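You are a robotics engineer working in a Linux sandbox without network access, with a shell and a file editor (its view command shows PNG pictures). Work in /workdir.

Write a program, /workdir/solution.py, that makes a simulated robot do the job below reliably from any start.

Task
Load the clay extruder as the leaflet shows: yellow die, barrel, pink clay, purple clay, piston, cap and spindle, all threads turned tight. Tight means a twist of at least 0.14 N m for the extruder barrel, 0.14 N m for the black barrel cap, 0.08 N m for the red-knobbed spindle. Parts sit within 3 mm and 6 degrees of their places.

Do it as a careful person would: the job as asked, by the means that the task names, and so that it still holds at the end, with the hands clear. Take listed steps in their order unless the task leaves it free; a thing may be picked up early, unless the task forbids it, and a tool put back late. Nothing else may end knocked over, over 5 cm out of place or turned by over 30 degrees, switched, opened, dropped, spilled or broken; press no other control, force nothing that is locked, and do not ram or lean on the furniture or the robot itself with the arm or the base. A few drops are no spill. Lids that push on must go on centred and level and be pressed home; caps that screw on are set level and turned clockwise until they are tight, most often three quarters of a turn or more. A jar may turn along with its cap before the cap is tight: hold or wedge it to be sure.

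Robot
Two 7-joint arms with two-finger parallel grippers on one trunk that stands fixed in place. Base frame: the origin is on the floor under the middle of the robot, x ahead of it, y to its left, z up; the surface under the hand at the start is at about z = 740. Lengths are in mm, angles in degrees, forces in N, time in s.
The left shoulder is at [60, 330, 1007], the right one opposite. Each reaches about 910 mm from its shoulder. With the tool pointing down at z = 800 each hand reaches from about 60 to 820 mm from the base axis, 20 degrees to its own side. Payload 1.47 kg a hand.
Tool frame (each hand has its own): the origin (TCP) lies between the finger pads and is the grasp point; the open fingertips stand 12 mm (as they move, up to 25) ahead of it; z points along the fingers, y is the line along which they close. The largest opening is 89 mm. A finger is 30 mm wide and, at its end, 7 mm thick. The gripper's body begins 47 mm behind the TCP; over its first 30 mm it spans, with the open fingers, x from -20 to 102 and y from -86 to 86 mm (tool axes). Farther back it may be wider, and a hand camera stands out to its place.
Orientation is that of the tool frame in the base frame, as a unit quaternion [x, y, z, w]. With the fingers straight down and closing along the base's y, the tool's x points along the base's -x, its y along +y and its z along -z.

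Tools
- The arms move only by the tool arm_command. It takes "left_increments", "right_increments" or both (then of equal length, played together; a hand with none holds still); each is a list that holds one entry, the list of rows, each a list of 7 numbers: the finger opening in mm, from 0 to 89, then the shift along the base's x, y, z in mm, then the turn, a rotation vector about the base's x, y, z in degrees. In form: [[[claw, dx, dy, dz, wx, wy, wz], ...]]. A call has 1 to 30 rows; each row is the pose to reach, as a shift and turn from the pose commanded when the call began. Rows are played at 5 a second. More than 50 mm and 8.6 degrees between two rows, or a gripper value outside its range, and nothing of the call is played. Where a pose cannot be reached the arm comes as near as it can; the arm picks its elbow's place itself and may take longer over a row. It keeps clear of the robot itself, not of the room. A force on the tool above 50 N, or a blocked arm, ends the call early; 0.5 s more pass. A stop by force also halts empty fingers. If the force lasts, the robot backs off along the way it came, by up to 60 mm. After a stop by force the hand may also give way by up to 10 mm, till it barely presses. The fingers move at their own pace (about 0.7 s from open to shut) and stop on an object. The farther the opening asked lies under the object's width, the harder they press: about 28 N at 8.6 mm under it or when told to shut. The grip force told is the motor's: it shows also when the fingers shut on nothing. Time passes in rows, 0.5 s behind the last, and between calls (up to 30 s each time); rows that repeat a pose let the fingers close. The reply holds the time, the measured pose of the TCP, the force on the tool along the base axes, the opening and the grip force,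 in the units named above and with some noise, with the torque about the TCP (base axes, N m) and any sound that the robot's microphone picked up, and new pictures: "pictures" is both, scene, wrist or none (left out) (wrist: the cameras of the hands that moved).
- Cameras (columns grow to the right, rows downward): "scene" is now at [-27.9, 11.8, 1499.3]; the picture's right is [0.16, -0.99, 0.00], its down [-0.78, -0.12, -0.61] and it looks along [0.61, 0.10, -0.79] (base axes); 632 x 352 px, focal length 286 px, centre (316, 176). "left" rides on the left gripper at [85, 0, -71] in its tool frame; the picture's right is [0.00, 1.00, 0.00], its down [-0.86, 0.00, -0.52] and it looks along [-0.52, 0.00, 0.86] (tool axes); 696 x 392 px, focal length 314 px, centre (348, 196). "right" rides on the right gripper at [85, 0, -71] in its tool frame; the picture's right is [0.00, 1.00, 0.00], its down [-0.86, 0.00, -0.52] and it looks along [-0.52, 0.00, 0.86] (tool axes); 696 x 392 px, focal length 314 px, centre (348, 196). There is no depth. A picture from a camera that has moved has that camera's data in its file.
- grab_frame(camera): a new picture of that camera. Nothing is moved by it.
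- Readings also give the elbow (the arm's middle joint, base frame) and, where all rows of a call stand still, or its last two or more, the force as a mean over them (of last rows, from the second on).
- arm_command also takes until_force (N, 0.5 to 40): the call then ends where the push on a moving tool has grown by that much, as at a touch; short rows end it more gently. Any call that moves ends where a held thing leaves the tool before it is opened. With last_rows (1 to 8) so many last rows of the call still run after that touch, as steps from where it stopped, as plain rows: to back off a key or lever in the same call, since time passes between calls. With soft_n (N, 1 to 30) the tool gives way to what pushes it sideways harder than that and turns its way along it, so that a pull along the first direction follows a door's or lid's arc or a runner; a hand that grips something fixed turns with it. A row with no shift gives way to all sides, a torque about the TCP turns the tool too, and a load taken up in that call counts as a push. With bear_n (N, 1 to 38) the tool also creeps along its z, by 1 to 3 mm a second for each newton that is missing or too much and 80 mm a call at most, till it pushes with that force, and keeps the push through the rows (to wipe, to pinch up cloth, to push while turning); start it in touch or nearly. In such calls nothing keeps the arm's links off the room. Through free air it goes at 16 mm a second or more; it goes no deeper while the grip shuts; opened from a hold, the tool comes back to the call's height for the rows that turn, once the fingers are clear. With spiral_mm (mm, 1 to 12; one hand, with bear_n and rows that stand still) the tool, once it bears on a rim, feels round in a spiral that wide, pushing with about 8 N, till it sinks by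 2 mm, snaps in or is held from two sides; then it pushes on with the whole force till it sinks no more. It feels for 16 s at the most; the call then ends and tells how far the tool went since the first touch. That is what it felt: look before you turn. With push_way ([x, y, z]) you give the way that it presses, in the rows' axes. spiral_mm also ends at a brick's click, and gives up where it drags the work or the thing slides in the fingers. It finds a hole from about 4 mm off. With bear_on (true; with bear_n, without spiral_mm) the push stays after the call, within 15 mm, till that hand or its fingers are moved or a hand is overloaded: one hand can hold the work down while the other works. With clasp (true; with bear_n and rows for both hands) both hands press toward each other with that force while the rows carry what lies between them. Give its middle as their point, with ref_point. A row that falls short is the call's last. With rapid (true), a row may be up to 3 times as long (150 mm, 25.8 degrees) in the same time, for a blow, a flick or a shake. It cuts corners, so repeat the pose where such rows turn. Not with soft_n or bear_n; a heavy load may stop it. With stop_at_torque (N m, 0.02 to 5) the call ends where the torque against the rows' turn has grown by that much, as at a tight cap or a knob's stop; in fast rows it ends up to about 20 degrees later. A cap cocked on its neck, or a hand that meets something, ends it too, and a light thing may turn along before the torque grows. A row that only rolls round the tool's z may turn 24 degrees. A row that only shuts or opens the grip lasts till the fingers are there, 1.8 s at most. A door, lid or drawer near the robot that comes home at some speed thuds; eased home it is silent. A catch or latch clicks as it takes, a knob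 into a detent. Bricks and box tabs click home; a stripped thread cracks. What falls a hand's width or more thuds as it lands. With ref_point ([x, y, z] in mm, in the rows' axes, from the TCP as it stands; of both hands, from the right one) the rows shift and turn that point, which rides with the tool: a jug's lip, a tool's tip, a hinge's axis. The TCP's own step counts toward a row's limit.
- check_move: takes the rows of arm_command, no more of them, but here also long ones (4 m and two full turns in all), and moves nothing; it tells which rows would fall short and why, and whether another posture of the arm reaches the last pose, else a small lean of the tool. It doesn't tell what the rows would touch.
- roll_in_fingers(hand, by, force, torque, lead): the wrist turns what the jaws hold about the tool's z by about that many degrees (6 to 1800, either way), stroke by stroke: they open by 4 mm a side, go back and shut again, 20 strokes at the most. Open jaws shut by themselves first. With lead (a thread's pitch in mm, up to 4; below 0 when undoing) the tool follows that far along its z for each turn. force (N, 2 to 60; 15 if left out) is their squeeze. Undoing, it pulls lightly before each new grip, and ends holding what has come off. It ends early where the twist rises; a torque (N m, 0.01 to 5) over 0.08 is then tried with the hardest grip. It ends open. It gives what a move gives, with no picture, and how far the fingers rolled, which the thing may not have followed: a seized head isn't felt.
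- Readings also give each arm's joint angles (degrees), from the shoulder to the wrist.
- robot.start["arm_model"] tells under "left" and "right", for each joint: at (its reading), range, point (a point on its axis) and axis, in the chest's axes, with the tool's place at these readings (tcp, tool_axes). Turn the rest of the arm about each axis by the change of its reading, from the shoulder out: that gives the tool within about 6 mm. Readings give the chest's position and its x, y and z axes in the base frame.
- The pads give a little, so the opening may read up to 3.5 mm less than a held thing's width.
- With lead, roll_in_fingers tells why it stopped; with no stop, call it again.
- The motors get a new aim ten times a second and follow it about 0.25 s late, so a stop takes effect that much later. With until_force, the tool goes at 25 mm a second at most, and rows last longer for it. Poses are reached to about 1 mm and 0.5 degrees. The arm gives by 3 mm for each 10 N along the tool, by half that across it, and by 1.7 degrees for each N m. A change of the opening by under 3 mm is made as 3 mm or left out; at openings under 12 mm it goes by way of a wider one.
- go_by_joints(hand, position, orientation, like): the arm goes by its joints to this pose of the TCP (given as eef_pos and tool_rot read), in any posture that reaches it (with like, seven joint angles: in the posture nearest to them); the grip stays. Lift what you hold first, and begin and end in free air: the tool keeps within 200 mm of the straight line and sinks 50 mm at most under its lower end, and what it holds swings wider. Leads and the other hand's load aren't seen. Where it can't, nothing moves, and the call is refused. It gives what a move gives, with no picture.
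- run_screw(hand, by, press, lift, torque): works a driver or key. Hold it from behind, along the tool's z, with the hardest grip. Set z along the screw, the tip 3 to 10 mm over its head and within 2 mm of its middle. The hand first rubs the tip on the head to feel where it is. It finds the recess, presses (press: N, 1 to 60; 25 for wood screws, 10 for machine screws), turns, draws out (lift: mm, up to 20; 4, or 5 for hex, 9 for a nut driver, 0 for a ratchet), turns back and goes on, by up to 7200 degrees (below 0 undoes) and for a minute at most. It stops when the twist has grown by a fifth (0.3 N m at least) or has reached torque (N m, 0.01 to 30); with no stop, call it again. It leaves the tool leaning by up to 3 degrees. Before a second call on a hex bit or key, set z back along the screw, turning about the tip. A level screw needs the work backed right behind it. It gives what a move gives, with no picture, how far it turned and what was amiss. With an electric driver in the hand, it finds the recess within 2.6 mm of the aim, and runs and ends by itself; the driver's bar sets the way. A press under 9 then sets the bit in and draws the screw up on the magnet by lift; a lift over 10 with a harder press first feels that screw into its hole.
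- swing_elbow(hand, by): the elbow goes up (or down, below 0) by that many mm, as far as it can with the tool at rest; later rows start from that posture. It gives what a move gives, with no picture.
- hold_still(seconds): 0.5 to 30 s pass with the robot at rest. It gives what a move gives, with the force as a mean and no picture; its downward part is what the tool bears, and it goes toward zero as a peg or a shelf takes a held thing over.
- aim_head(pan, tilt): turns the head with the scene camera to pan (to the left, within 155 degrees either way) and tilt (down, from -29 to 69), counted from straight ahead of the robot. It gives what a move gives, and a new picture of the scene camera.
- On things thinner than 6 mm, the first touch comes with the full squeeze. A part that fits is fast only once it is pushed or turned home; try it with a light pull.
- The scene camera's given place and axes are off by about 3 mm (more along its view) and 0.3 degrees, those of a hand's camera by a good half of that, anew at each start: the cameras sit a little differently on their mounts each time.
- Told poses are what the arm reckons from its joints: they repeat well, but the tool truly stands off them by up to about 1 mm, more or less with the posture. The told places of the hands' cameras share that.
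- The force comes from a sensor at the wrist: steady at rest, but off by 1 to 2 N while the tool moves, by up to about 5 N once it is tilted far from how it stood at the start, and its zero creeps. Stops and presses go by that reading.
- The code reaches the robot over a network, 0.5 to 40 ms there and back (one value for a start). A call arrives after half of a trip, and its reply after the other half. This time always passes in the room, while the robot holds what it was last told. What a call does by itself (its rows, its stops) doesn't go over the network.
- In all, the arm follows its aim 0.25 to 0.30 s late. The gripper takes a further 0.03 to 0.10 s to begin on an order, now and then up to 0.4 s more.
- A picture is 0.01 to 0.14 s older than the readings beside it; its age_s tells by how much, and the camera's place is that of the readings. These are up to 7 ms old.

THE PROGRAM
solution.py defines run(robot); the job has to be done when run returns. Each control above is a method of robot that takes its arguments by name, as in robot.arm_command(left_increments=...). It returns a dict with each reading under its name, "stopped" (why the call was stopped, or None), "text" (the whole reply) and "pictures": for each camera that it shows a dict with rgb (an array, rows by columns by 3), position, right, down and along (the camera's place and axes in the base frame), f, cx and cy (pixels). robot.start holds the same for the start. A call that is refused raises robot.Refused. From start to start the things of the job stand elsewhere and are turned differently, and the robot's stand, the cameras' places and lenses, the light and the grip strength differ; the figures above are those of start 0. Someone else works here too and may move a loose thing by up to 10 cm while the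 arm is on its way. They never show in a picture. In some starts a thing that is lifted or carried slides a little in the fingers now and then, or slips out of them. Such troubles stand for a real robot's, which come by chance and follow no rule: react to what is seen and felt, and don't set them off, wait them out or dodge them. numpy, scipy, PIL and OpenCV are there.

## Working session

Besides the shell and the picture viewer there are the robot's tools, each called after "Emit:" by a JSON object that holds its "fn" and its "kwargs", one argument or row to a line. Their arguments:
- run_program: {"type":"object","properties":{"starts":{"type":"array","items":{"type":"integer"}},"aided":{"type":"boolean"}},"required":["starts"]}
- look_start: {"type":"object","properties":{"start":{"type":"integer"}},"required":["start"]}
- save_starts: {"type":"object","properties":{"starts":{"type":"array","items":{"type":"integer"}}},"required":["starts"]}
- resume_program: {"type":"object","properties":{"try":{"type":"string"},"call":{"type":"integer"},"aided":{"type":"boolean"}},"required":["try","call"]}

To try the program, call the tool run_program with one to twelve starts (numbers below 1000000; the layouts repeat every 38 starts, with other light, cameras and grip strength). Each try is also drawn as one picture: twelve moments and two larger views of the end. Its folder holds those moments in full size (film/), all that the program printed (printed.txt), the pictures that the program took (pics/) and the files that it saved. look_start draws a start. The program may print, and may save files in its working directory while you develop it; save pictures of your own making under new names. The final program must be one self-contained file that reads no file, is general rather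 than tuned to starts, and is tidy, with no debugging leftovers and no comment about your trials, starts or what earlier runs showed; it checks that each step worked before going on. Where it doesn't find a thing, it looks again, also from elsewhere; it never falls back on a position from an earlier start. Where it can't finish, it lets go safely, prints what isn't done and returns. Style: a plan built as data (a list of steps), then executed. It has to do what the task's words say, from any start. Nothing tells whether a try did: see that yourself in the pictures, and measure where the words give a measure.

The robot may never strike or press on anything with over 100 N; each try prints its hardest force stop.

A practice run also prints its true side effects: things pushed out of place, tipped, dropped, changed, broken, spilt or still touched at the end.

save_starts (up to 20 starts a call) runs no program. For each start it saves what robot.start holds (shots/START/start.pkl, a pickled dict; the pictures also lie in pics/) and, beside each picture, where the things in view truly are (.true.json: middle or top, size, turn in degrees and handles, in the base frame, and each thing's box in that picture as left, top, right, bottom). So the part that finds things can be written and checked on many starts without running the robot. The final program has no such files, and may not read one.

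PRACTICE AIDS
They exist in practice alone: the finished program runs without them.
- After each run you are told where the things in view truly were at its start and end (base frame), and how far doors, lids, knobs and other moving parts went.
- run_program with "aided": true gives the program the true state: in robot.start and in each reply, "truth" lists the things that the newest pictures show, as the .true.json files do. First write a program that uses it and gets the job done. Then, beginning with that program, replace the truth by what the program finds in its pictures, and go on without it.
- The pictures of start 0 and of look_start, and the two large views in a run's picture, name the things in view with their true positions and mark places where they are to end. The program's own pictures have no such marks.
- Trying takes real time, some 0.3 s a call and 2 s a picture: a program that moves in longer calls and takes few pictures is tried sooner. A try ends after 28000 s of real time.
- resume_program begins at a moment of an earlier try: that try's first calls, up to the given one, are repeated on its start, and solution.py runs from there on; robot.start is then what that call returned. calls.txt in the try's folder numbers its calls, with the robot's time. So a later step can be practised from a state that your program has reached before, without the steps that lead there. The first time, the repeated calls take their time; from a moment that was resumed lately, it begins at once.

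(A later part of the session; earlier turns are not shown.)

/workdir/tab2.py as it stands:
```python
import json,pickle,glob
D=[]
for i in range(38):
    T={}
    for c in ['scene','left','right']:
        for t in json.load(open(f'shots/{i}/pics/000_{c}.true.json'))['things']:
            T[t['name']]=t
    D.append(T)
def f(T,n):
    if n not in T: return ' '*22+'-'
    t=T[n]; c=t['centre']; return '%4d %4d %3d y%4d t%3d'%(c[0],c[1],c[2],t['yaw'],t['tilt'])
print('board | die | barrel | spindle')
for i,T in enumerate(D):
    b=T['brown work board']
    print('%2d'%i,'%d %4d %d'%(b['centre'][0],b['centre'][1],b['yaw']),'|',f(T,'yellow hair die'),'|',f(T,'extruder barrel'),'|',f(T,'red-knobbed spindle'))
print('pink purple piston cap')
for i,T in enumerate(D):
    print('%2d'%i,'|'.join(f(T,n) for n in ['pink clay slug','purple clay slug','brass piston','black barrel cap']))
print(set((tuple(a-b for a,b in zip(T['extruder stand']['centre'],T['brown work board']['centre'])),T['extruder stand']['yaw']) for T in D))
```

```bash
cd /workdir && cat src/c_arm.py src/d_plan.py
```

```text
# ---------------------------------------------------------------------- arms

UPPER_ARM = np.array([52.5, 0, 293.0])
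FOREARM = np.array([-77.5, 0, 342.5])
WRIST_TO_TCP = np.array([-76.0, 0, 246.8])
LINK_RADIUS = 58.0
STRAIGHT_ELBOW = 23.0
OPEN = 89.0


class Linkage:
    """The kinematics of one arm."""

    def __init__(self, start, name):
        model = start["arm_model"][name]
        self.shoulder = np.add(model["point"][0], start["chest position"])
        self.limits = np.array(model["range"], float)
        self.limits[3, 0] = STRAIGHT_ELBOW
        self.signs = np.where(np.arange(7) % 2, 1, np.sign(model["axis"][0][2]))
        self.side = np.sign(self.shoulder[1])

    def outward(self, point):
        return bearing(np.asarray(point) - self.shoulder)

    def posture(self, pose, near=None):
        """The most comfortable joint angles for a pose and their cost; (None, inf) if out of reach."""
        def about(axis, radians):
            return Rotation.from_rotvec(np.outer(radians, axis))

        roll = np.radians(np.tile(np.arange(-168, 169, 4.0), 2))
        branch = np.repeat([1, -1], len(roll) // 2)
        hand = Rotation.from_matrix(pose.R) * about(Z, np.pi - roll)
        reach = pose.p - hand.apply(WRIST_TO_TCP) - self.shoulder
        a, b = np.linalg.norm(UPPER_ARM), np.linalg.norm(FOREARM)
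        bend = ((reach ** 2).sum(1) - a * a - b * b) / (2 * a * b)
        elbow = np.radians(angle(UPPER_ARM, FOREARM)) + np.arccos(np.clip(bend, -1, 1))
        in_forearm = about(Y, -elbow).apply(UPPER_ARM) + FOREARM
        in_hand = hand.inv().apply(reach)
        cosine = in_forearm[:, 2] / np.hypot(in_hand[:, 0], in_hand[:, 2])
        nod = branch * np.arccos(np.clip(cosine, -1, 1)) - np.arctan2(in_hand[:, 0], in_hand[:, 2])
        across = about(Y, nod).apply(in_hand)
        twist = np.arctan2(0, in_forearm[:, 0]) - np.arctan2(across[:, 1], across[:, 0])
        upper = hand * about(Y, -nod) * about(Z, -twist) * about(Y, -elbow)
        first, rest = upper.as_euler("ZYZ"), np.c_[elbow, twist, nod, roll]
        flipped = first * [1, -1, 1] + [np.pi, 0, np.pi]
        joints = np.degrees(np.r_[np.c_[first, rest], np.c_[flipped, rest]]) * self.signs
        joints = (joints + 180) % 360 - 180
        margin = np.minimum(joints - self.limits[:, 0], self.limits[:, 1] - joints).min(1)
        elbow_drop = np.tile(a - upper.apply(UPPER_ARM)[:, 2], 2)
        cost = (elbow_drop / 5 + 2 * np.maximum(0, 35 - margin) + 0.1 * abs(joints[:, [2, 4]]).sum(1)
                + np.maximum(0, 20 - abs(joints[:, 5])))
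        if near is not None:
            cost = cost + abs(joints - near).sum(1)
        possible = (abs(bend) < 1) & (abs(cosine) < 1) & (reach[:, 2] + self.shoulder[2] > TABLE_HEIGHT + 90)
        cost[~np.tile(possible, 2) | (margin < 10) | (elbow_drop > a)] = np.inf
        best = cost.argmin()
        return (joints[best] if np.isfinite(cost[best]) else None), cost[best]

    def strain(self, *poses):
        return max(self.posture(pose)[1] for pose in poses)

    def chain(self, joints):
        """The elbow, the wrist and the tool's pose at these joint angles."""
        q = joints * self.signs
        upper = turn(Z, q[0]) @ turn(Y, q[1]) @ turn(Z, q[2])
        forearm = upper @ turn(Y, q[3])
        hand = forearm @ turn(Z, q[4]) @ turn(Y, q[5])
        elbow = self.shoulder + upper @ UPPER_ARM
        wrist = elbow + forearm @ FOREARM
        return elbow, wrist, Pose(wrist + hand @ WRIST_TO_TCP, hand @ turn(Z, q[6] - 180))

    def stages(self, first, last):
        """Poses and joint angles on the way between two postures, with the tool on a straight line."""
        here, there, change = self.chain(first)[2], self.chain(last)[2], last - first
        count = int(np.ceil(max(abs(change[:6]).max() / 40, abs(change[6]) / 120, 0.1)))
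        for share in np.arange(1, count) / count:
            like = first + share * change
            pose = self.chain(like)[2]
            straight = Pose(here.p + share * (there.p - here.p), pose.R)
            joints = self.posture(straight, near=like)[0]
            yield (straight, joints) if joints is not None and abs(joints - like).max() < 40 else (pose, like)
        yield there, last

    def raised(self, pose, height):
        """The pose at that height, drawn in toward the shoulder as far as the reach demands."""
        inward = unit((self.shoulder - pose.p) * [1, 1, 0])
        bearable = min(self.strain(pose) + 25, 200)
        for draw in range(0, 240, 30):
            high = Pose([*pose.p[:2], max(height, pose.p[2])], pose.R).shifted(draw * inward)
            if self.strain(high) < bearable:
                return high
        return pose


class Arm(Linkage):
    """One arm with its gripper and camera. While it holds a part, hold is that part's pose in the tool."""

    def __init__(self, cell, name):
        super().__init__(cell.robot.start, name)
        self.cell, self.name = cell, name
        self.opening, self.aim = OPEN, self.pose
        self.part = self.hold = self.cast = None
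        told = cell.robot.start["pictures"][name]
        axes = np.c_[told["right"], told["down"], told["along"]]
        self.mount = self.pose.inv() @ Pose(told["position"], Rotation.from_matrix(axes).as_matrix())
        self.home = Pose(self.shoulder * [1, 1, 0] + [320, 90 * self.side, 1030], tool_axes(0))

    def read(self, what):
        return np.array(self.cell.reading[f"{self.name}_{what}"], float)

    @property
    def pose(self):
        return Pose(self.read("eef_pos"), Rotation.from_quat(self.read("tool_rot")).as_matrix())

    @property
    def width(self):
        return float(self.read("gripper_width"))

    @property
    def other(self):
        return next(arm for arm in self.cell.arms if arm is not self)

    def gripping(self):
        return self.read("grip_force") > 5 and self.width > 2.5

    def body(self):
        """The hand and the two long links, as things to keep clear of."""
        elbow, wrist, _ = self.chain(self.read("joint angles"))
        links = [Thing("link", [Drum("", LINK_RADIUS, -40, np.linalg.norm(b - a) + 50)],
                       pose=Pose(a, upright_frame(b - a))) for a, b in ((self.shoulder, elbow), (elbow, wrist))]
        return [Thing("hand", finger_boxes(self.width) + PALM, pose=self.pose), *links]

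    def room(self, tool, things, joints=None):
        """The least gap between the things and the hand, what it holds and, given joints, the forearm."""
        points = hand_points(round(self.width))
        if self.part:
            points = np.r_[points, self.hold @ self.part.corners[::3]]
        gap = clearance(tool @ points, things).min()
        return gap if joints is None else min(gap, self.forearm_room(joints, things))

    def forearm_room(self, joints, things):
        elbow, wrist, _ = self.chain(joints)
        return clearance(np.linspace(elbow, wrist, 9), things, 120.0).min() - LINK_RADIUS

    def surroundings(self):
        return self.cell.scene.things(self.part) + self.other.body()

    def call(self, control, aim=None, **arguments):
        """Run a control, and keep track of the pose that the arm has been told to hold."""
        reply = self.cell.call(control, **arguments)
        held = aim is not None and not reply["stopped"] and abs(aim.way_to(self.pose)).max() < 3
        self.aim = aim if held else self.pose
        if self.part and not self.gripping():
            part, self.part = self.part, None
            raise Failed(f"the {part.name} slipped out of the fingers")
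        return reply

    def play(self, steps, **options):
        rows = [[float(self.opening), *map(float, step)] for step in steps]
        yields = options.keys() & {"bear_n", "soft_n", "ref_point"}
        return self.call("arm_command", None if yields else self.aim.moved(steps[-1]),
                         **{f"{self.name}_increments": [rows]}, **options)

    def glide(self, way, stride=40.0, rest=0, **options):
        """A straight move by a shift and a rotation vector. Returns why it stopped early, if it did."""
        way = np.r_[way, np.zeros(6 - len(way))]
        count = max(np.linalg.norm(way[:3]) / stride, np.linalg.norm(way[3:]) / 8, 1)
        count = min(int(np.ceil(count)), 30 - rest)
        shares = np.r_[np.arange(1, count + 1) / count, np.ones(rest)]
        return self.play(np.outer(shares, way), **options)["stopped"]

    def move(self, pose, stride=40.0, **options):
        """A straight move through free air, which has to arrive."""
        stopped = self.glide(self.aim.way_to(pose), stride, **options)
        miss = self.pose.way_to(pose)
        if stopped or np.linalg.norm(miss[:3]) > 6 or np.linalg.norm(miss[3:]) > 3:
            raise Failed(f"the {self.name} arm did not arrive ({stopped or 'out of reach'})")

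    def grip(self, opening):
        self.opening = float(np.clip(opening, 0, OPEN))
        self.glide([0, 0, 0], rest=4)

    def route(self, goal, joints):
        """The lowest way up, over and down to the goal that keeps well clear of everything."""
        things, routes = self.surroundings(), []
        for height in max(self.pose.p[2], goal.p[2]) + np.array([0, 30, 70, 120, 190]):
            up, down = self.raised(self.pose, height), self.raised(goal, height)
            first, last = self.posture(up, self.read("joint angles"))[0], self.posture(down, joints)[0]
            if last is None:
                continue
            first = self.read("joint angles") if first is None else first
            postures = [first, *[stage for _, stage in self.stages(first, last)]]
            across = min(self.room(self.chain(q)[2], things, q)
                         for a, b in itertools.pairwise(postures) for q in np.linspace(a, b, 9))
            ends = min(self.room(Pose(p, end.R), things) for end, top in ((self.pose, up), (goal, down))
                       for p in np.linspace(end.p, top.p, 7)[1:])
            routes.append((min(across - 18, ends - 2, 0), -height, up, down, last))
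            if routes[-1][0] == 0:
                break
        spare, _, *route = max(routes, key=lambda route: route[:2], default=(-99, 0))
        if spare < -10:
            raise Failed(f"the {self.name} arm has no clear way there")
        return route

    def travel(self, goal):
        """Go to the goal in its best posture; the other arm makes way unless it holds something."""
        if goal is not self.home and not self.other.part:
            self.other.park()
        joints = self.posture(goal)[0]
        if joints is None:
            raise Failed(f"the {self.name} arm cannot reach there")
        up, down, last = self.route(goal, joints)
        if np.linalg.norm(up.p - self.pose.p) > 3:
            self.move(up)
        for pose, like in self.stages(self.read("joint angles"), last):
            self.call("go_by_joints", pose, hand=self.name, position=pose.p.tolist(),
                      orientation=Rotation.from_matrix(pose.R).as_quat().tolist(), like=like.tolist())
        if abs(self.pose.way_to(goal)).max() > 2:
            self.move(goal)

    def park(self):
        if np.linalg.norm(self.pose.p - self.home.p) > 20:
            self.travel(self.home)

    def look(self):
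        """A view from where the hand is. The first one, over the table, also calibrates the camera."""
        picture = self.play([np.zeros(6)], pictures="wrist")["pictures"][self.name]
        if self.cast is None:
            self.mount, self.residual = calibrate(picture, self.mount, self.width)
        view = View(picture, self.pose, self.mount, self.width, self.cast)
        self.cast = view.cast
        return view

    def viewpoint(self, target, distance, camera_side, pitch, aside=0.0):
        """The tool pose that has the target in the clear upper part of the picture."""
        camera = Pose(R=tool_axes(camera_side, pitch)) @ self.mount
        return Pose(target - camera @ (unit([aside, -0.14, 1]) * distance), tool_axes(camera_side, pitch))

    def view_pair(self, points, pitches, screens):
        """Two views of the points, from the handiest pair of places where no screen hides them."""
        if self.opening < OPEN:
            self.grip(OPEN)
        if not self.other.part:
            self.other.park()
        middle, things, options = points.mean(0), self.surroundings(), []
        for side, pitch, distance in itertools.product(range(-120, 121, 20), pitches, (205, 250, 310)):
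            pair = [self.viewpoint(middle, distance, self.outward(middle) + side, pitch, aside)
                    for aside in (-0.42, 0.42)]
            cost = self.strain(*pair) + distance / 2 + abs(pitch - pitches[0]) / 2 + abs(side) / 10
            if np.isfinite(cost):
                blind = np.mean([hidden(points, pose @ self.mount.p, screens) for pose in pair])
                options.append((cost + 300 * blind + self.cell.whim(), pair))
        for _, pair in sorted(options, key=lambda option: option[0]):
            pair.sort(key=self.strain)
            if all(self.room(Pose(p, pair[0].R), things, self.posture(pose)[0]) > 22
                   for p, pose in zip(np.linspace(pair[0].p, pair[1].p, 6), np.repeat(pair, 3))):
                self.travel(pair[0])
                first = self.look()
                self.move(pair[1])
                return [first, self.look()]
        raise Failed(f"the {self.name} hand has no place to look from")

# ------------------------------------------------------------ choosing grasps

STAND_OFF = 45.0
START_TURN = 40.0
LEAST_GAP = 1.5


class Goal(NamedTuple):
    """Where a part may be put, turned any way about the vertical."""
    pose: Pose
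    cost: float = 0.0
    lean: float = 100.0     # how far the tool may lean from straight down
    swing: float = 0.0      # how far the tool must be able to turn clockwise there


class Grasp(NamedTuple):
    cost: float
    arm: Arm
    tool: Pose
    width: float
    opening: float
    direct: bool


def holds(part):
    """Ways for a part to lie in the fingers, as (cost, width, pitch, its pose in the tool)."""
    for piece in part.pieces[:2]:
        width = max(2 * piece.radius, 7.5)
        tip, length = fingertip(width), piece.high - piece.low
        line = np.linspace(piece.low + 0.5, piece.high - 0.5, 80)
        for pitch in range(-165, 181, 15):
            R = tool_axes(0, pitch).T
            for depth, at in itertools.product((5.0, 7.5, 11.0) if pitch % 180 else (8.0,),
                                               np.arange(piece.low - 12, piece.high + 12, 1 + length / 14)):
                hold = Pose(Z * (tip - depth) - R[:, 2] * at, R)
                x, _, z = (hold @ np.outer(line, Z)).T
                on_pad = line[(abs(x) < 14) & (z < tip - 1) & (z > tip - 28)]
                if len(on_pad) and np.ptp(on_pad) > 3.4:
                    local = hold.inv() @ hand_points(round(width) + 2)
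                    if min(solid.distance(local).min() for solid in part.solids) > 0.4:
                        cost = (6 * max(0, 12 - np.ptp(on_pad)) + 0.6 * max(0, abs(on_pad.mean()) - 10)
                                + 2 * (8 - min(depth, 8)))
                        yield cost, width, pitch, hold


def crowding(tool, openings, things, offsets):
    """A cost for how near the hand comes to the things, at the tool's pose and shifted by the offsets."""
    points = tool @ np.vstack([hand_points(round(opening)) for opening in openings])
    gap = clearance(points, things, 10.0).min()
    if gap > LEAST_GAP:
        gap = min(gap, clearance(points + np.array(offsets)[:, None], things, 10.0).min())
    return np.inf if gap < LEAST_GAP else 60 / gap - 6


def attitudes(arm, hold, goal):
    """The part's poses at a goal that the arm can reach with that hold, as (cost, axes), best first."""
    found = []
    for yaw in range(0, 360, 15):
        R = turn(Z, yaw) @ goal.pose.R
        tool = Pose(goal.pose.p, R) @ hold.inv()
        lean = angle(tool.z, -Z)
        if lean <= goal.lean:
            ends = [tool.turned(turn(Z, -by), goal.pose.p) for by in {0, goal.swing}]
            found.append((arm.strain(*ends, tool.shifted(30 * Z)) + 0.3 * lean + goal.cost, R))
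    return sorted((item for item in found if np.isfinite(item[0])), key=lambda item: item[0])


def placing(arm, hold, width, goal, things, choices=None):
    """The best tool pose to put a held part at the goal and draw back from it, and its cost."""
    best = np.inf, None
    for cost, R in (attitudes(arm, hold, goal) if choices is None else choices)[:6]:
        if cost >= best[0]:
            break
        tool = Pose(goal.pose.p, R) @ hold.inv()
        end = tool.turned(turn(Z, -goal.swing), goal.pose.p)
        cost += crowding(end, (width, width + 7), things, np.outer([-15, -30, -45], end.z))
        if goal.swing and np.isfinite(cost):
            cost += crowding(tool, (width,), things, [10 * Z]) / 2
        joints = arm.posture(tool)[0] if cost < best[0] else None
        if joints is not None and arm.forearm_room(joints, things) > 15:
            best = cost, tool
    return best


def resting_goals(scene, part):
    """Places to lay a part down: the clearest spots on the board's near half."""
    spots = scene.board.pose @ np.mgrid[-110:1:20, -220:221:20, 0:1].reshape(3, -1).T
    free = clearance(spots + 12 * Z, scene.things(part, scene.table, scene.board), 150.0)
    free = np.minimum(free, scene.board.bulk[0].distance(scene.board.pose.inv() @ spots))
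    merit = np.minimum(free, part.size + 45) - 0.08 * np.linalg.norm(spots - [500, 0, 0] * (1 - Z), axis=1)
    merit -= 0.1 * abs(spots[:, 1])
    goals = []
    for side in (1, -1):
        k = np.argmax(merit - 500 * (side * (spots[:, 1] - scene.stand.pose.p[1]) < 0))
        for rank, tilt in enumerate(part.rests[:2]):
            for sign, drop in itertools.product({1, -1} if tilt else {1}, (0, 3, 6)):
                pose = part.resting(spots[k] + drop * Z, turn(Y, sign * tilt))
                goals.append(Goal(pose, merit.max() - merit[k] + 150 * rank + 12 * drop))
    return goals


def choose_grasp(cell, part, goals, direct):
    """The cheapest grasp by either arm from which the part can be put at one of the goals."""
    things = cell.scene.things(part)
    frame = Pose(part.pose.p, upright_frame(part.pose.z))
    ways, options = {}, []
    for cost, width, pitch, hold in cell.holds(part):
        if pitch not in ways:
            ways[pitch] = approaches(cell, frame, hold, goals)
        for way_cost, arm, R, choices in ways[pitch]:
            options.append((cost + way_cost, arm, Pose(frame.p, R) @ hold.inv(), width, hold, choices))
    best, placings = None, {}
    for cost, arm, tool, width, hold, choices in sorted(options, key=lambda option: option[0]):
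        if best and cost >= best.cost:
            break
        if (tool.p + fingertip(width) * tool.z)[2] - 15 * abs(tool.x[2]) < TABLE_HEIGHT + LEAST_GAP:
            continue
        if (arm, hold) not in placings:
            placings[arm, hold] = (min(placing(arm, hold, width, goal, things, found)[0] for goal, found in choices)
                                   - min(found[0][0] for _, found in choices))
        cost += placings[arm, hold]
        offsets = [*np.outer([-12, -28, -STAND_OFF], tool.z), 15 * Z, 35 * Z]
        for play, extra in ((8, 0), (3.5, 12)):
            if cost + extra >= (best.cost if best else np.inf):
                break
            total = cost + extra + crowding(tool, (width, width + 2 * play), things, offsets)
            if total < (best.cost if best else np.inf) and np.isfinite(
                    arm.strain(tool, tool.shifted(-STAND_OFF * tool.z), tool.shifted(35 * Z))):
                best = Grasp(total, arm, tool, width, width + 2 * play, direct)
    return best


def approaches(cell, frame, hold, goals):
    """For one pitch of the tool to the part: who can come at it from which side, and at what cost."""
    found = []
    for arm in cell.arms:
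        sides = []
        for roll in range(0, 360, 15):
            R = frame.R @ turn(Z, roll)
            tool = Pose(frame.p, R @ hold.R.T).nudged([0, 0, -15, 0, 0, 0])
            lean, skew = angle(tool.z, -Z), abs(90 - angle(tool.y, Z))
            if lean < 62 and skew < 35:
                sides.append((arm.strain(tool) + 0.3 * lean + skew + cell.whim(), R))
        sides = [side for side in sides if np.isfinite(side[0])]
        choices = [(goal, attitudes(arm, hold, goal)) for goal in goals if sides]
        choices = [(goal, poses) for goal, poses in choices if poses]
        if choices:
            found += [(cost + min(poses[0][0] for _, poses in choices), arm, R, choices) for cost, R in sides]
    return found
```

```bash
cd /workdir && cat mk dev/lib.py dev/f1.py dev/show.py; ls dev runs | head -150; python3 tab2.py
```

```text
#!/bin/bash
# ./mk [dev files...] : solution.py = src/*.py (or $SRC) + the given files
cd /workdir; cat ${SRC:-src/*.py} "$@" > solution.py; python -m py_compile solution.py && wc -l solution.py
import pickle,glob,json,time
from PIL import Image, ImageDraw
for f in sorted(glob.glob('/workdir/src/*.py')): exec(compile(open(f).read(),f,'exec'))
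CAMERA_MOUNT = Pose([85, 0, -71], turn(Y, -31.13) @ turn(Z, 90))
np.set_printoptions(precision=2, suppress=True, linewidth=200)
PAL=np.array([[120,110,100],[200,220,255],[0,100,200],[255,230,0],[255,130,200],[150,60,255],[255,0,0],[0,200,0],[200,110,30],[0,0,0],[255,255,255],[40,60,40]],np.uint8)
def sheet(ims,out,cols):
    w=max(i.width for i in ims); h=max(i.height for i in ims)
    M=Image.new('RGB',(w*cols,h*((len(ims)+cols-1)//cols)))
    for k,i in enumerate(ims): M.paste(i,((k%cols)*w,(k//cols)*h))
    M.save(out)
def truth(st):
    return {t['name']:t for c in('left','right','scene') for t in json.load(open(f'/workdir/shots/{int(st)%38}/pics/000_{c}.true.json'))['things']}
def load_run(r):
    V={}; mount={}; cast={}
    for f in sorted(glob.glob(r+'/snap*')):
        s=pickle.load(open(f,'rb')); h=s['hand']; tag=f.split('_')[-1][:-4]
        if h not in mount: mount[h]=Pose(*s['mount']) if s.get('cast') is not None else calibrate(s['pic'],CAMERA_MOUNT,88.8)[0]
        v=View(s['pic'],Pose(*s['pose']),mount[h],s['width'],cast.get(h)); cast[h]=v.cast; v.s=s
        V.setdefault(tag,[]).append(v)
    return V
def draw(v,items,centre=None,half=60,sc=3,labels=False,text=''):
    c=v.project(np.array(centre if centre is not None else items[0][1].p)).round().astype(int)
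    im=Image.fromarray(PAL[v.labels] if labels else v.rgb.astype('uint8')).crop((c[0]-half,c[1]-half,c[0]+half,c[1]+half)).resize((int(2*half*sc),)*2,Image.BICUBIC)
    d=ImageDraw.Draw(im)
    for pieces,pose in items:
        for pts,n,_ in v.outline(pieces,pose):
            for u in (v.project(pts)-c+half+.5)*sc: d.rectangle([u[0]-.5,u[1]-.5,u[0]+.4,u[1]+.4],fill=(0,255,0))
    d.text((2,2),text,fill=(255,255,0))
    return im
class FakeCell:
    def __init__(s,st=0):
        s.reading=pickle.load(open(f'/workdir/shots/{st}/start.pkl','rb')); s.robot=s; s.start=s.reading
exec(open('/workdir/dev/lib.py').read())
import sys
NAME={'yellow die':'yellow hair die','barrel':'extruder barrel','pink clay':'pink clay slug','purple clay':'purple clay slug','piston':'brass piston','cap':'black barrel cap','spindle':'red-knobbed spindle','green die':'green rope die','red die':'red ribbon die'}
def rep(p,T,lim=2.5):
    t=T.get(NAME[p.name]); n=p.name
    if not t: return ' %s ?'%n[:3]
    if not p.pose: return ' %s LOST'%n[:3]
    e=np.linalg.norm(p.pose.p-t['centre']); dt=angle(p.pose.z,Z); dt=min(abs(dt-t['tilt']),abs(180-dt-t['tilt']) if p.size<30 else 99)
    return ' %s %.2f%s'%(n[:3],p.quality,'(!e%.1f t%.0f)'%(e,dt) if e>lim or dt>2*lim else '')
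if __name__=='__main__':
  for r in sys.argv[1:]:
    V=load_run(r); vs=V['survey']; T=truth(r.split('start')[1])
    for v in vs:
        for t in v.s['truth'] or []: T[t['name']]=t
    S=Scene(); t0=time.time(); S.find_fixtures(vs)
    b=np.array(T['brown work board']['centre'])
    if not S.leaflet.pose: S.leaflet.pose=Pose([b[0]+193,b[1],740],turn(Y,22))
    print(r[5:],'board %.2f'%S.board.quality,(S.board.pose.p-b)[:2],'stand %.2f'%S.stand.quality,'leaf %.2f'%S.leaflet.quality,end='|')
    S.update(vs,list(S.parts.values()))
    print(''.join(rep(p,T) for p in S.parts.values()),'%.0fs'%(time.time()-t0))
    if 'die' in V:
        line='   close:'; t0=time.time()
        for n,tag,k in (('yellow die','die',0),('barrel','barrel',0),('pink clay','clay',0),('purple clay','clay',2),('piston','piston',0),('cap','cap',0),('spindle','spindle',0)):
            if tag not in V: continue
            vs=V[tag][k:k+2]
            for v in vs:
                for t in v.s['truth'] or []: T[t['name']]=t
            f=S.update(vs,list(S.parts.values())); line+=rep(S.parts[n],T,1.3) if S.parts[n] in f else ' %s NOTSEEN'%n
            line+=''.join('['+rep(p,T,6)+']' for p in S.parts.values() if 'LOST' in rep(p,T,6) or '!' in rep(p,T,6))
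        print(line,'%.0fs'%(time.time()-t0))
exec(open('dev/lib.py').read())
import sys
fs=sys.argv[2:]
ims=[]
for f in fs:
    s=pickle.load(open(f,'rb')); im=Image.fromarray(s['pic']['rgb'].astype('uint8')); ImageDraw.Draw(im).text((2,2),f.split('/')[-1],fill=(255,0,0)); ims.append(im)
sheet(ims,sys.argv[1],2)
dev:
base.py
cam1.py
cam2.py
cam3.py
col.py
crops.py
dims.py
e1.py
e10.py
e11.py
e12.py
e13.py
e14.py
e15.py
e16.py
e2.py
e3.py
e4.py
e5.py
e6.py
e7.py
e8.py
e9.py
f1.py
kin.py
lib.py
s1.py
s2.py
s3.py
s4.py
s5.py
s6.py
s7.py
sheet.py
show.py
t.py
x0.py

runs:
003_start5
004_start3
005_start35
006_start19
006_start5
007_start0
007_start11
007_start17
007_start20
007_start24
007_start25
007_start33
007_start36
007_start4
007_start9
008_start35
009_start37
010_start37
011_start37
012_start37
013_start37
014_start37
015_start37
016_start37
017_start37
018_start37
019_start37
020_start37
021_start37
022_start37
023_start37
024_start37
025_start37
026_start37
027_start38
027_start39
027_start40
027_start41
027_start42
027_start43
027_start44
027_start45
027_start46
027_start47
027_start48
027_start49
board | die | barrel | spindle
 0 595  100 -90 |  697  182 754 y 118 t  0 |  755  133 765 y  45 t105 |  742 -124 755 y 160 t 86
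 1 595  100 -90 |  736  251 754 y  10 t  0 |  700  157 768 y -57 t 96 |  708 -154 760 y  15 t 77
 2 645  100 -90 |  689  210 754 y-117 t  0 |  775   -5 768 y 100 t 96 |  659 -200 755 y  77 t 86
 3 595  100 -90 |  658  209 754 y -21 t  0 |  697    9 768 y  11 t 96 |  712 -170 760 y -87 t 76
 4 595  100 -90 |  593  227 754 y  39 t  0 |  722  151 768 y  58 t 96 |  640 -209 756 y -59 t 67
 5 595  -50 -90 |  751  111 751 y  44 t 40 |  727 -279 768 y -37 t 96 |  580 -294 760 y  62 t 77
 6 595   50 -90 |  726  112 754 y-174 t  0 |  720 -147 768 y  93 t 96 |  653 -294 751 y  10 t 76
 7 595 -100 -90 |  720   30 754 y  -8 t  0 |  694 -137 768 y   2 t 96 |  604 -344 760 y -72 t 77
 8 595   50 -90 |  734  175 754 y -18 t  0 |  686  -92 768 y  60 t 96 |  577 -244 757 y -67 t 69
 9 595  -50 -90 |  750  131 752 y -87 t 41 |  711  -94 768 y -92 t 96 |  609 -379 751 y -49 t 77
10 595   50 -90 |  744  144 754 y-158 t  0 |  616 -140 768 y  36 t 96 |  610 -206 760 y -60 t 77
11 595  -50 -90 |  743   69 754 y -85 t  0 |  699 -257 768 y 142 t 96 |  612 -331 760 y 171 t 76
12 645 -100 -90 |  642  116 754 y -61 t  0 |  732 -196 768 y -86 t 96 |  670 -388 755 y -16 t 86
13 595  100 -90 |  714  214 754 y   9 t  0 |  579  219 768 y 173 t 96 |  628 -186 760 y -14 t 77
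14 595 -100 -90 |  694 -165 754 y-174 t  0 |  720 -277 768 y 135 t 96 |  695 -357 760 y  22 t 77
15 595    0 -90 |  587   87 754 y  94 t  0 |  730  131 768 y  97 t 96 |  587 -230 760 y  68 t 76
16 645    0 -90 |  632  142 754 y -29 t  0 |  741  -84 768 y -12 t 96 |  666 -285 760 y 161 t 77
17 595   50 -90 |  582  199 754 y-101 t  0 |  749  -64 764 y  62 t105 |  745 -175 756 y  24 t 67
18 595   50 -90 |  613  150 754 y  28 t  0 |  722    4 768 y 121 t 96 |  559 -240 755 y 120 t 86
19 595    0 -90 |  607  204 754 y  25 t  0 |  777  116 759 y  -7 t 96 |  561 -264 760 y-114 t 77
20 595  100 -90 |  750  105 752 y 112 t 46 |  661  -69 768 y 180 t 96 |  699 -139 760 y 125 t 77
21 595    0 -90 |  718    3 754 y-145 t  0 |  685   89 768 y   1 t 96 |  589 -242 760 y-164 t 77
22 595 -100 -90 |  725  -19 754 y 102 t  0 |  696 -194 768 y  90 t 96 |  682 -377 760 y-175 t 76
23 595    0 -90 |  739  196 754 y-166 t  0 |  686   22 768 y-114 t 96 |  717 -276 760 y -77 t 77
24 595   50 -90 |  751   64 751 y 127 t 38 |  705 -131 768 y  61 t 96 |  696 -213 760 y 133 t 77
25 595   50 -90 |  642  162 754 y 136 t  0 |  754  -59 763 y -31 t 88 |  658 -229 760 y-165 t 76
26 645  150 -90 |  728  131 754 y -56 t  0 |  671   47 768 y-130 t 96 |  768 -136 758 y-113 t 72
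27 595  100 -90 |  736   -7 754 y 103 t  0 |  692  231 768 y-141 t 96 |  653 -213 756 y -69 t 67
28 645  100 -90 |  734  237 754 y   0 t  0 |  777   61 768 y -19 t 96 |  627 -265 751 y  59 t 76
29 595  100 -90 |  741  176 754 y-179 t  0 |  648  -69 768 y -99 t 96 |  683 -237 751 y -60 t 77
30 595  100 -90 |  595  258 754 y 149 t  0 |  687   80 768 y 118 t 96 |  672 -237 751 y -40 t 77
31 645  -50 -90 |  715   34 754 y -93 t  0 |  728 -222 768 y -20 t 95 |  699 -322 760 y 166 t 76
32 645   50 -90 |  734  195 754 y  -9 t  0 |  772   -5 768 y-148 t 96 |  628 -178 760 y 175 t 77
33 595   50 -90 |  739   50 754 y   2 t  0 |  618  -62 768 y-114 t 96 |  605 -281 751 y -39 t 77
34 595   50 -90 |  585  192 754 y 138 t  0 |  682   29 768 y 176 t 96 |  614 -264 756 y -66 t 67
35 595    0 -90 |  584  117 754 y 112 t  0 |  609 -116 768 y 147 t 96 |  614 -265 760 y-166 t 77
36 645  150 -90 |  726  119 754 y 160 t  0 |  624  -74 768 y-130 t 96 |  746 -136 760 y -48 t 77
37 595  100 -90 |  575  216 754 y  58 t  0 |  715  -67 768 y 112 t 96 |  627 -169 760 y -37 t 77
pink purple piston cap
 0  479  169 760 y-135 t  0| 418  139 751 y-155 t  0| 487  -95 757 y 167 t  0| 471  106 758 y  99 t  0
 1  528  335 760 y  30 t  0| 457   79 760 y   6 t  0| 460  130 757 y -75 t  0| 504  387 758 y   4 t  0
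 2  588  389 760 y  57 t  0| 471    7 751 y  68 t  0| 592  -66 757 y-130 t  0| 518  329 758 y 131 t  0
 3  466   19 760 y  -4 t  0| 459  120 760 y -61 t  0| 449  -79 757 y 128 t  0| 534  383 758 y 124 t  0
 4  473   94 760 y  75 t  0| 530 -154 760 y  60 t  0| 423  207 750 y  88 t 90| 462  152 758 y-117 t  0
 5  479 -189 760 y 126 t  0| 450 -132 760 y  29 t  0| 458  -42 757 y   4 t  0| 469   10 758 y  21 t  0
 6  499  -78 760 y -83 t  0| 488   93 760 y-124 t  0| 429 -112 750 y -90 t 90| 446  144 758 y -57 t  0
 7  501 -188 760 y-116 t  0| 503  -95 760 y -94 t  0| 455 -209 757 y  60 t  0| 429 -136 754 y-178 t 16
 8  471   18 760 y 150 t  0| 480 -107 760 y  88 t  0| 494 -191 757 y -38 t  0| 466  140 758 y 154 t  0
 9  462   35 760 y  83 t  0| 420 -129 751 y  51 t  0| 424 -174 748 y 165 t  0| 454   88 758 y  40 t  0
10  463 -150 760 y-137 t  0| 456   41 760 y -38 t  0| 502  161 757 y-143 t  0| 430  201 754 y  82 t 17
11  452  -88 760 y  29 t  0| 450 -179 760 y-154 t  0| 491  -58 757 y -94 t  0| 472   20 758 y   6 t  0
12  515 -195 760 y -60 t  0| 503  -78 760 y 119 t  0| 604   14 757 y 104 t  0| 502  145 758 y-163 t  0
13  485   37 760 y-111 t  0| 426   87 751 y -66 t  0| 510  186 757 y   8 t  0| 490  386 758 y-117 t  0
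14  424 -285 751 y-123 t  0| 456  -12 760 y -36 t  0| 526 -372 757 y  -7 t  0| 508  189 758 y  50 t  0
15  461  -61 760 y -71 t  0| 470  -23 760 y-144 t  0| 482 -287 757 y  31 t  0| 446   78 758 y -90 t  0
16  513 -174 760 y   8 t  0| 571 -289 760 y 179 t  0| 541   78 757 y -13 t  0| 565  291 758 y-134 t  0
17  449  115 760 y -57 t  0| 423  -73 751 y  34 t  0| 522  233 757 y -78 t  0| 510  309 758 y  35 t  0
18  416  137 749 y  79 t 90| 501 -128 760 y  10 t  0| 452   73 757 y 173 t  0| 507  297 758 y 167 t  0
19  420  -69 749 y -80 t 90| 521  -91 760 y-105 t  0| 419  133 748 y 152 t  0| 505  242 758 y  37 t  0
20  534  396 760 y  58 t  0| 528 -194 760 y -58 t  0| 481   24 757 y -18 t  0| 553  222 758 y  -2 t  0
21  413  107 749 y -87 t 90| 456   47 760 y  19 t  0| 481  184 757 y  68 t  0| 447  240 758 y 137 t  0
22  414  122 749 y  88 t 90| 477  -82 760 y -44 t  0| 466 -228 757 y -55 t  0| 493   93 758 y -34 t  0
23  485  188 760 y 127 t  0| 453  -75 760 y -47 t  0| 460   77 757 y -86 t  0| 459  250 758 y-169 t  0
24  470  311 760 y 135 t  0| 485   24 760 y  40 t  0| 417  -56 748 y 149 t  0| 532  328 758 y  28 t  0
25  477 -145 760 y  34 t  0| 485  -15 760 y -46 t  0| 516 -156 757 y-102 t  0| 473  212 758 y  27 t  0
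26  543  300 760 y  61 t  0| 523   11 760 y  64 t  0| 469  127 748 y-131 t  0| 523  245 758 y 114 t  0
27  467  208 760 y  75 t  0| 488   33 760 y  86 t  0| 528 -177 757 y -88 t  0| 489  373 758 y -70 t  0
28  461  147 749 y -87 t 90| 468  -66 751 y -39 t  0| 532   98 757 y 167 t  0| 522  313 758 y 130 t  0
29  470  158 760 y  51 t  0| 449  -98 760 y  28 t  0| 453 -145 757 y  -2 t  0| 541  263 758 y-141 t  0
30  419  170 749 y  81 t 90| 497   70 760 y 110 t  0| 419   25 748 y -79 t  0| 552  376 758 y -56 t  0
31  530 -139 760 y 142 t  0| 575 -208 760 y -74 t  0| 524 -288 757 y-116 t  0| 521  195 758 y-157 t  0
32  475  216 751 y -42 t  0| 473   32 751 y  10 t  0| 575 -205 757 y -83 t  0| 552  -78 758 y-163 t  0
33  495 -138 760 y-168 t  0| 432   70 749 y  90 t 90| 418  -46 748 y 127 t  0| 440  187 757 y  99 t 29
34  454 -119 760 y 179 t  0| 416  -86 749 y 100 t 90| 553 -248 757 y-152 t  0| 458   17 758 y -81 t  0
35  447   69 760 y  -2 t  0| 455 -222 760 y -76 t  0| 510 -104 757 y  83 t  0| 432  156 755 y  38 t 18
36  472  337 751 y 164 t  0| 509 -122 760 y-114 t  0| 475  -76 750 y  88 t 90| 559  388 758 y -15 t  0
37  527    6 760 y  91 t  0| 498  168 760 y-104 t  0| 462 -154 757 y-100 t  0| 467  286 758 y 116 t  0
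{((-14.0, 0.0, 24.0), -90.0)}
```

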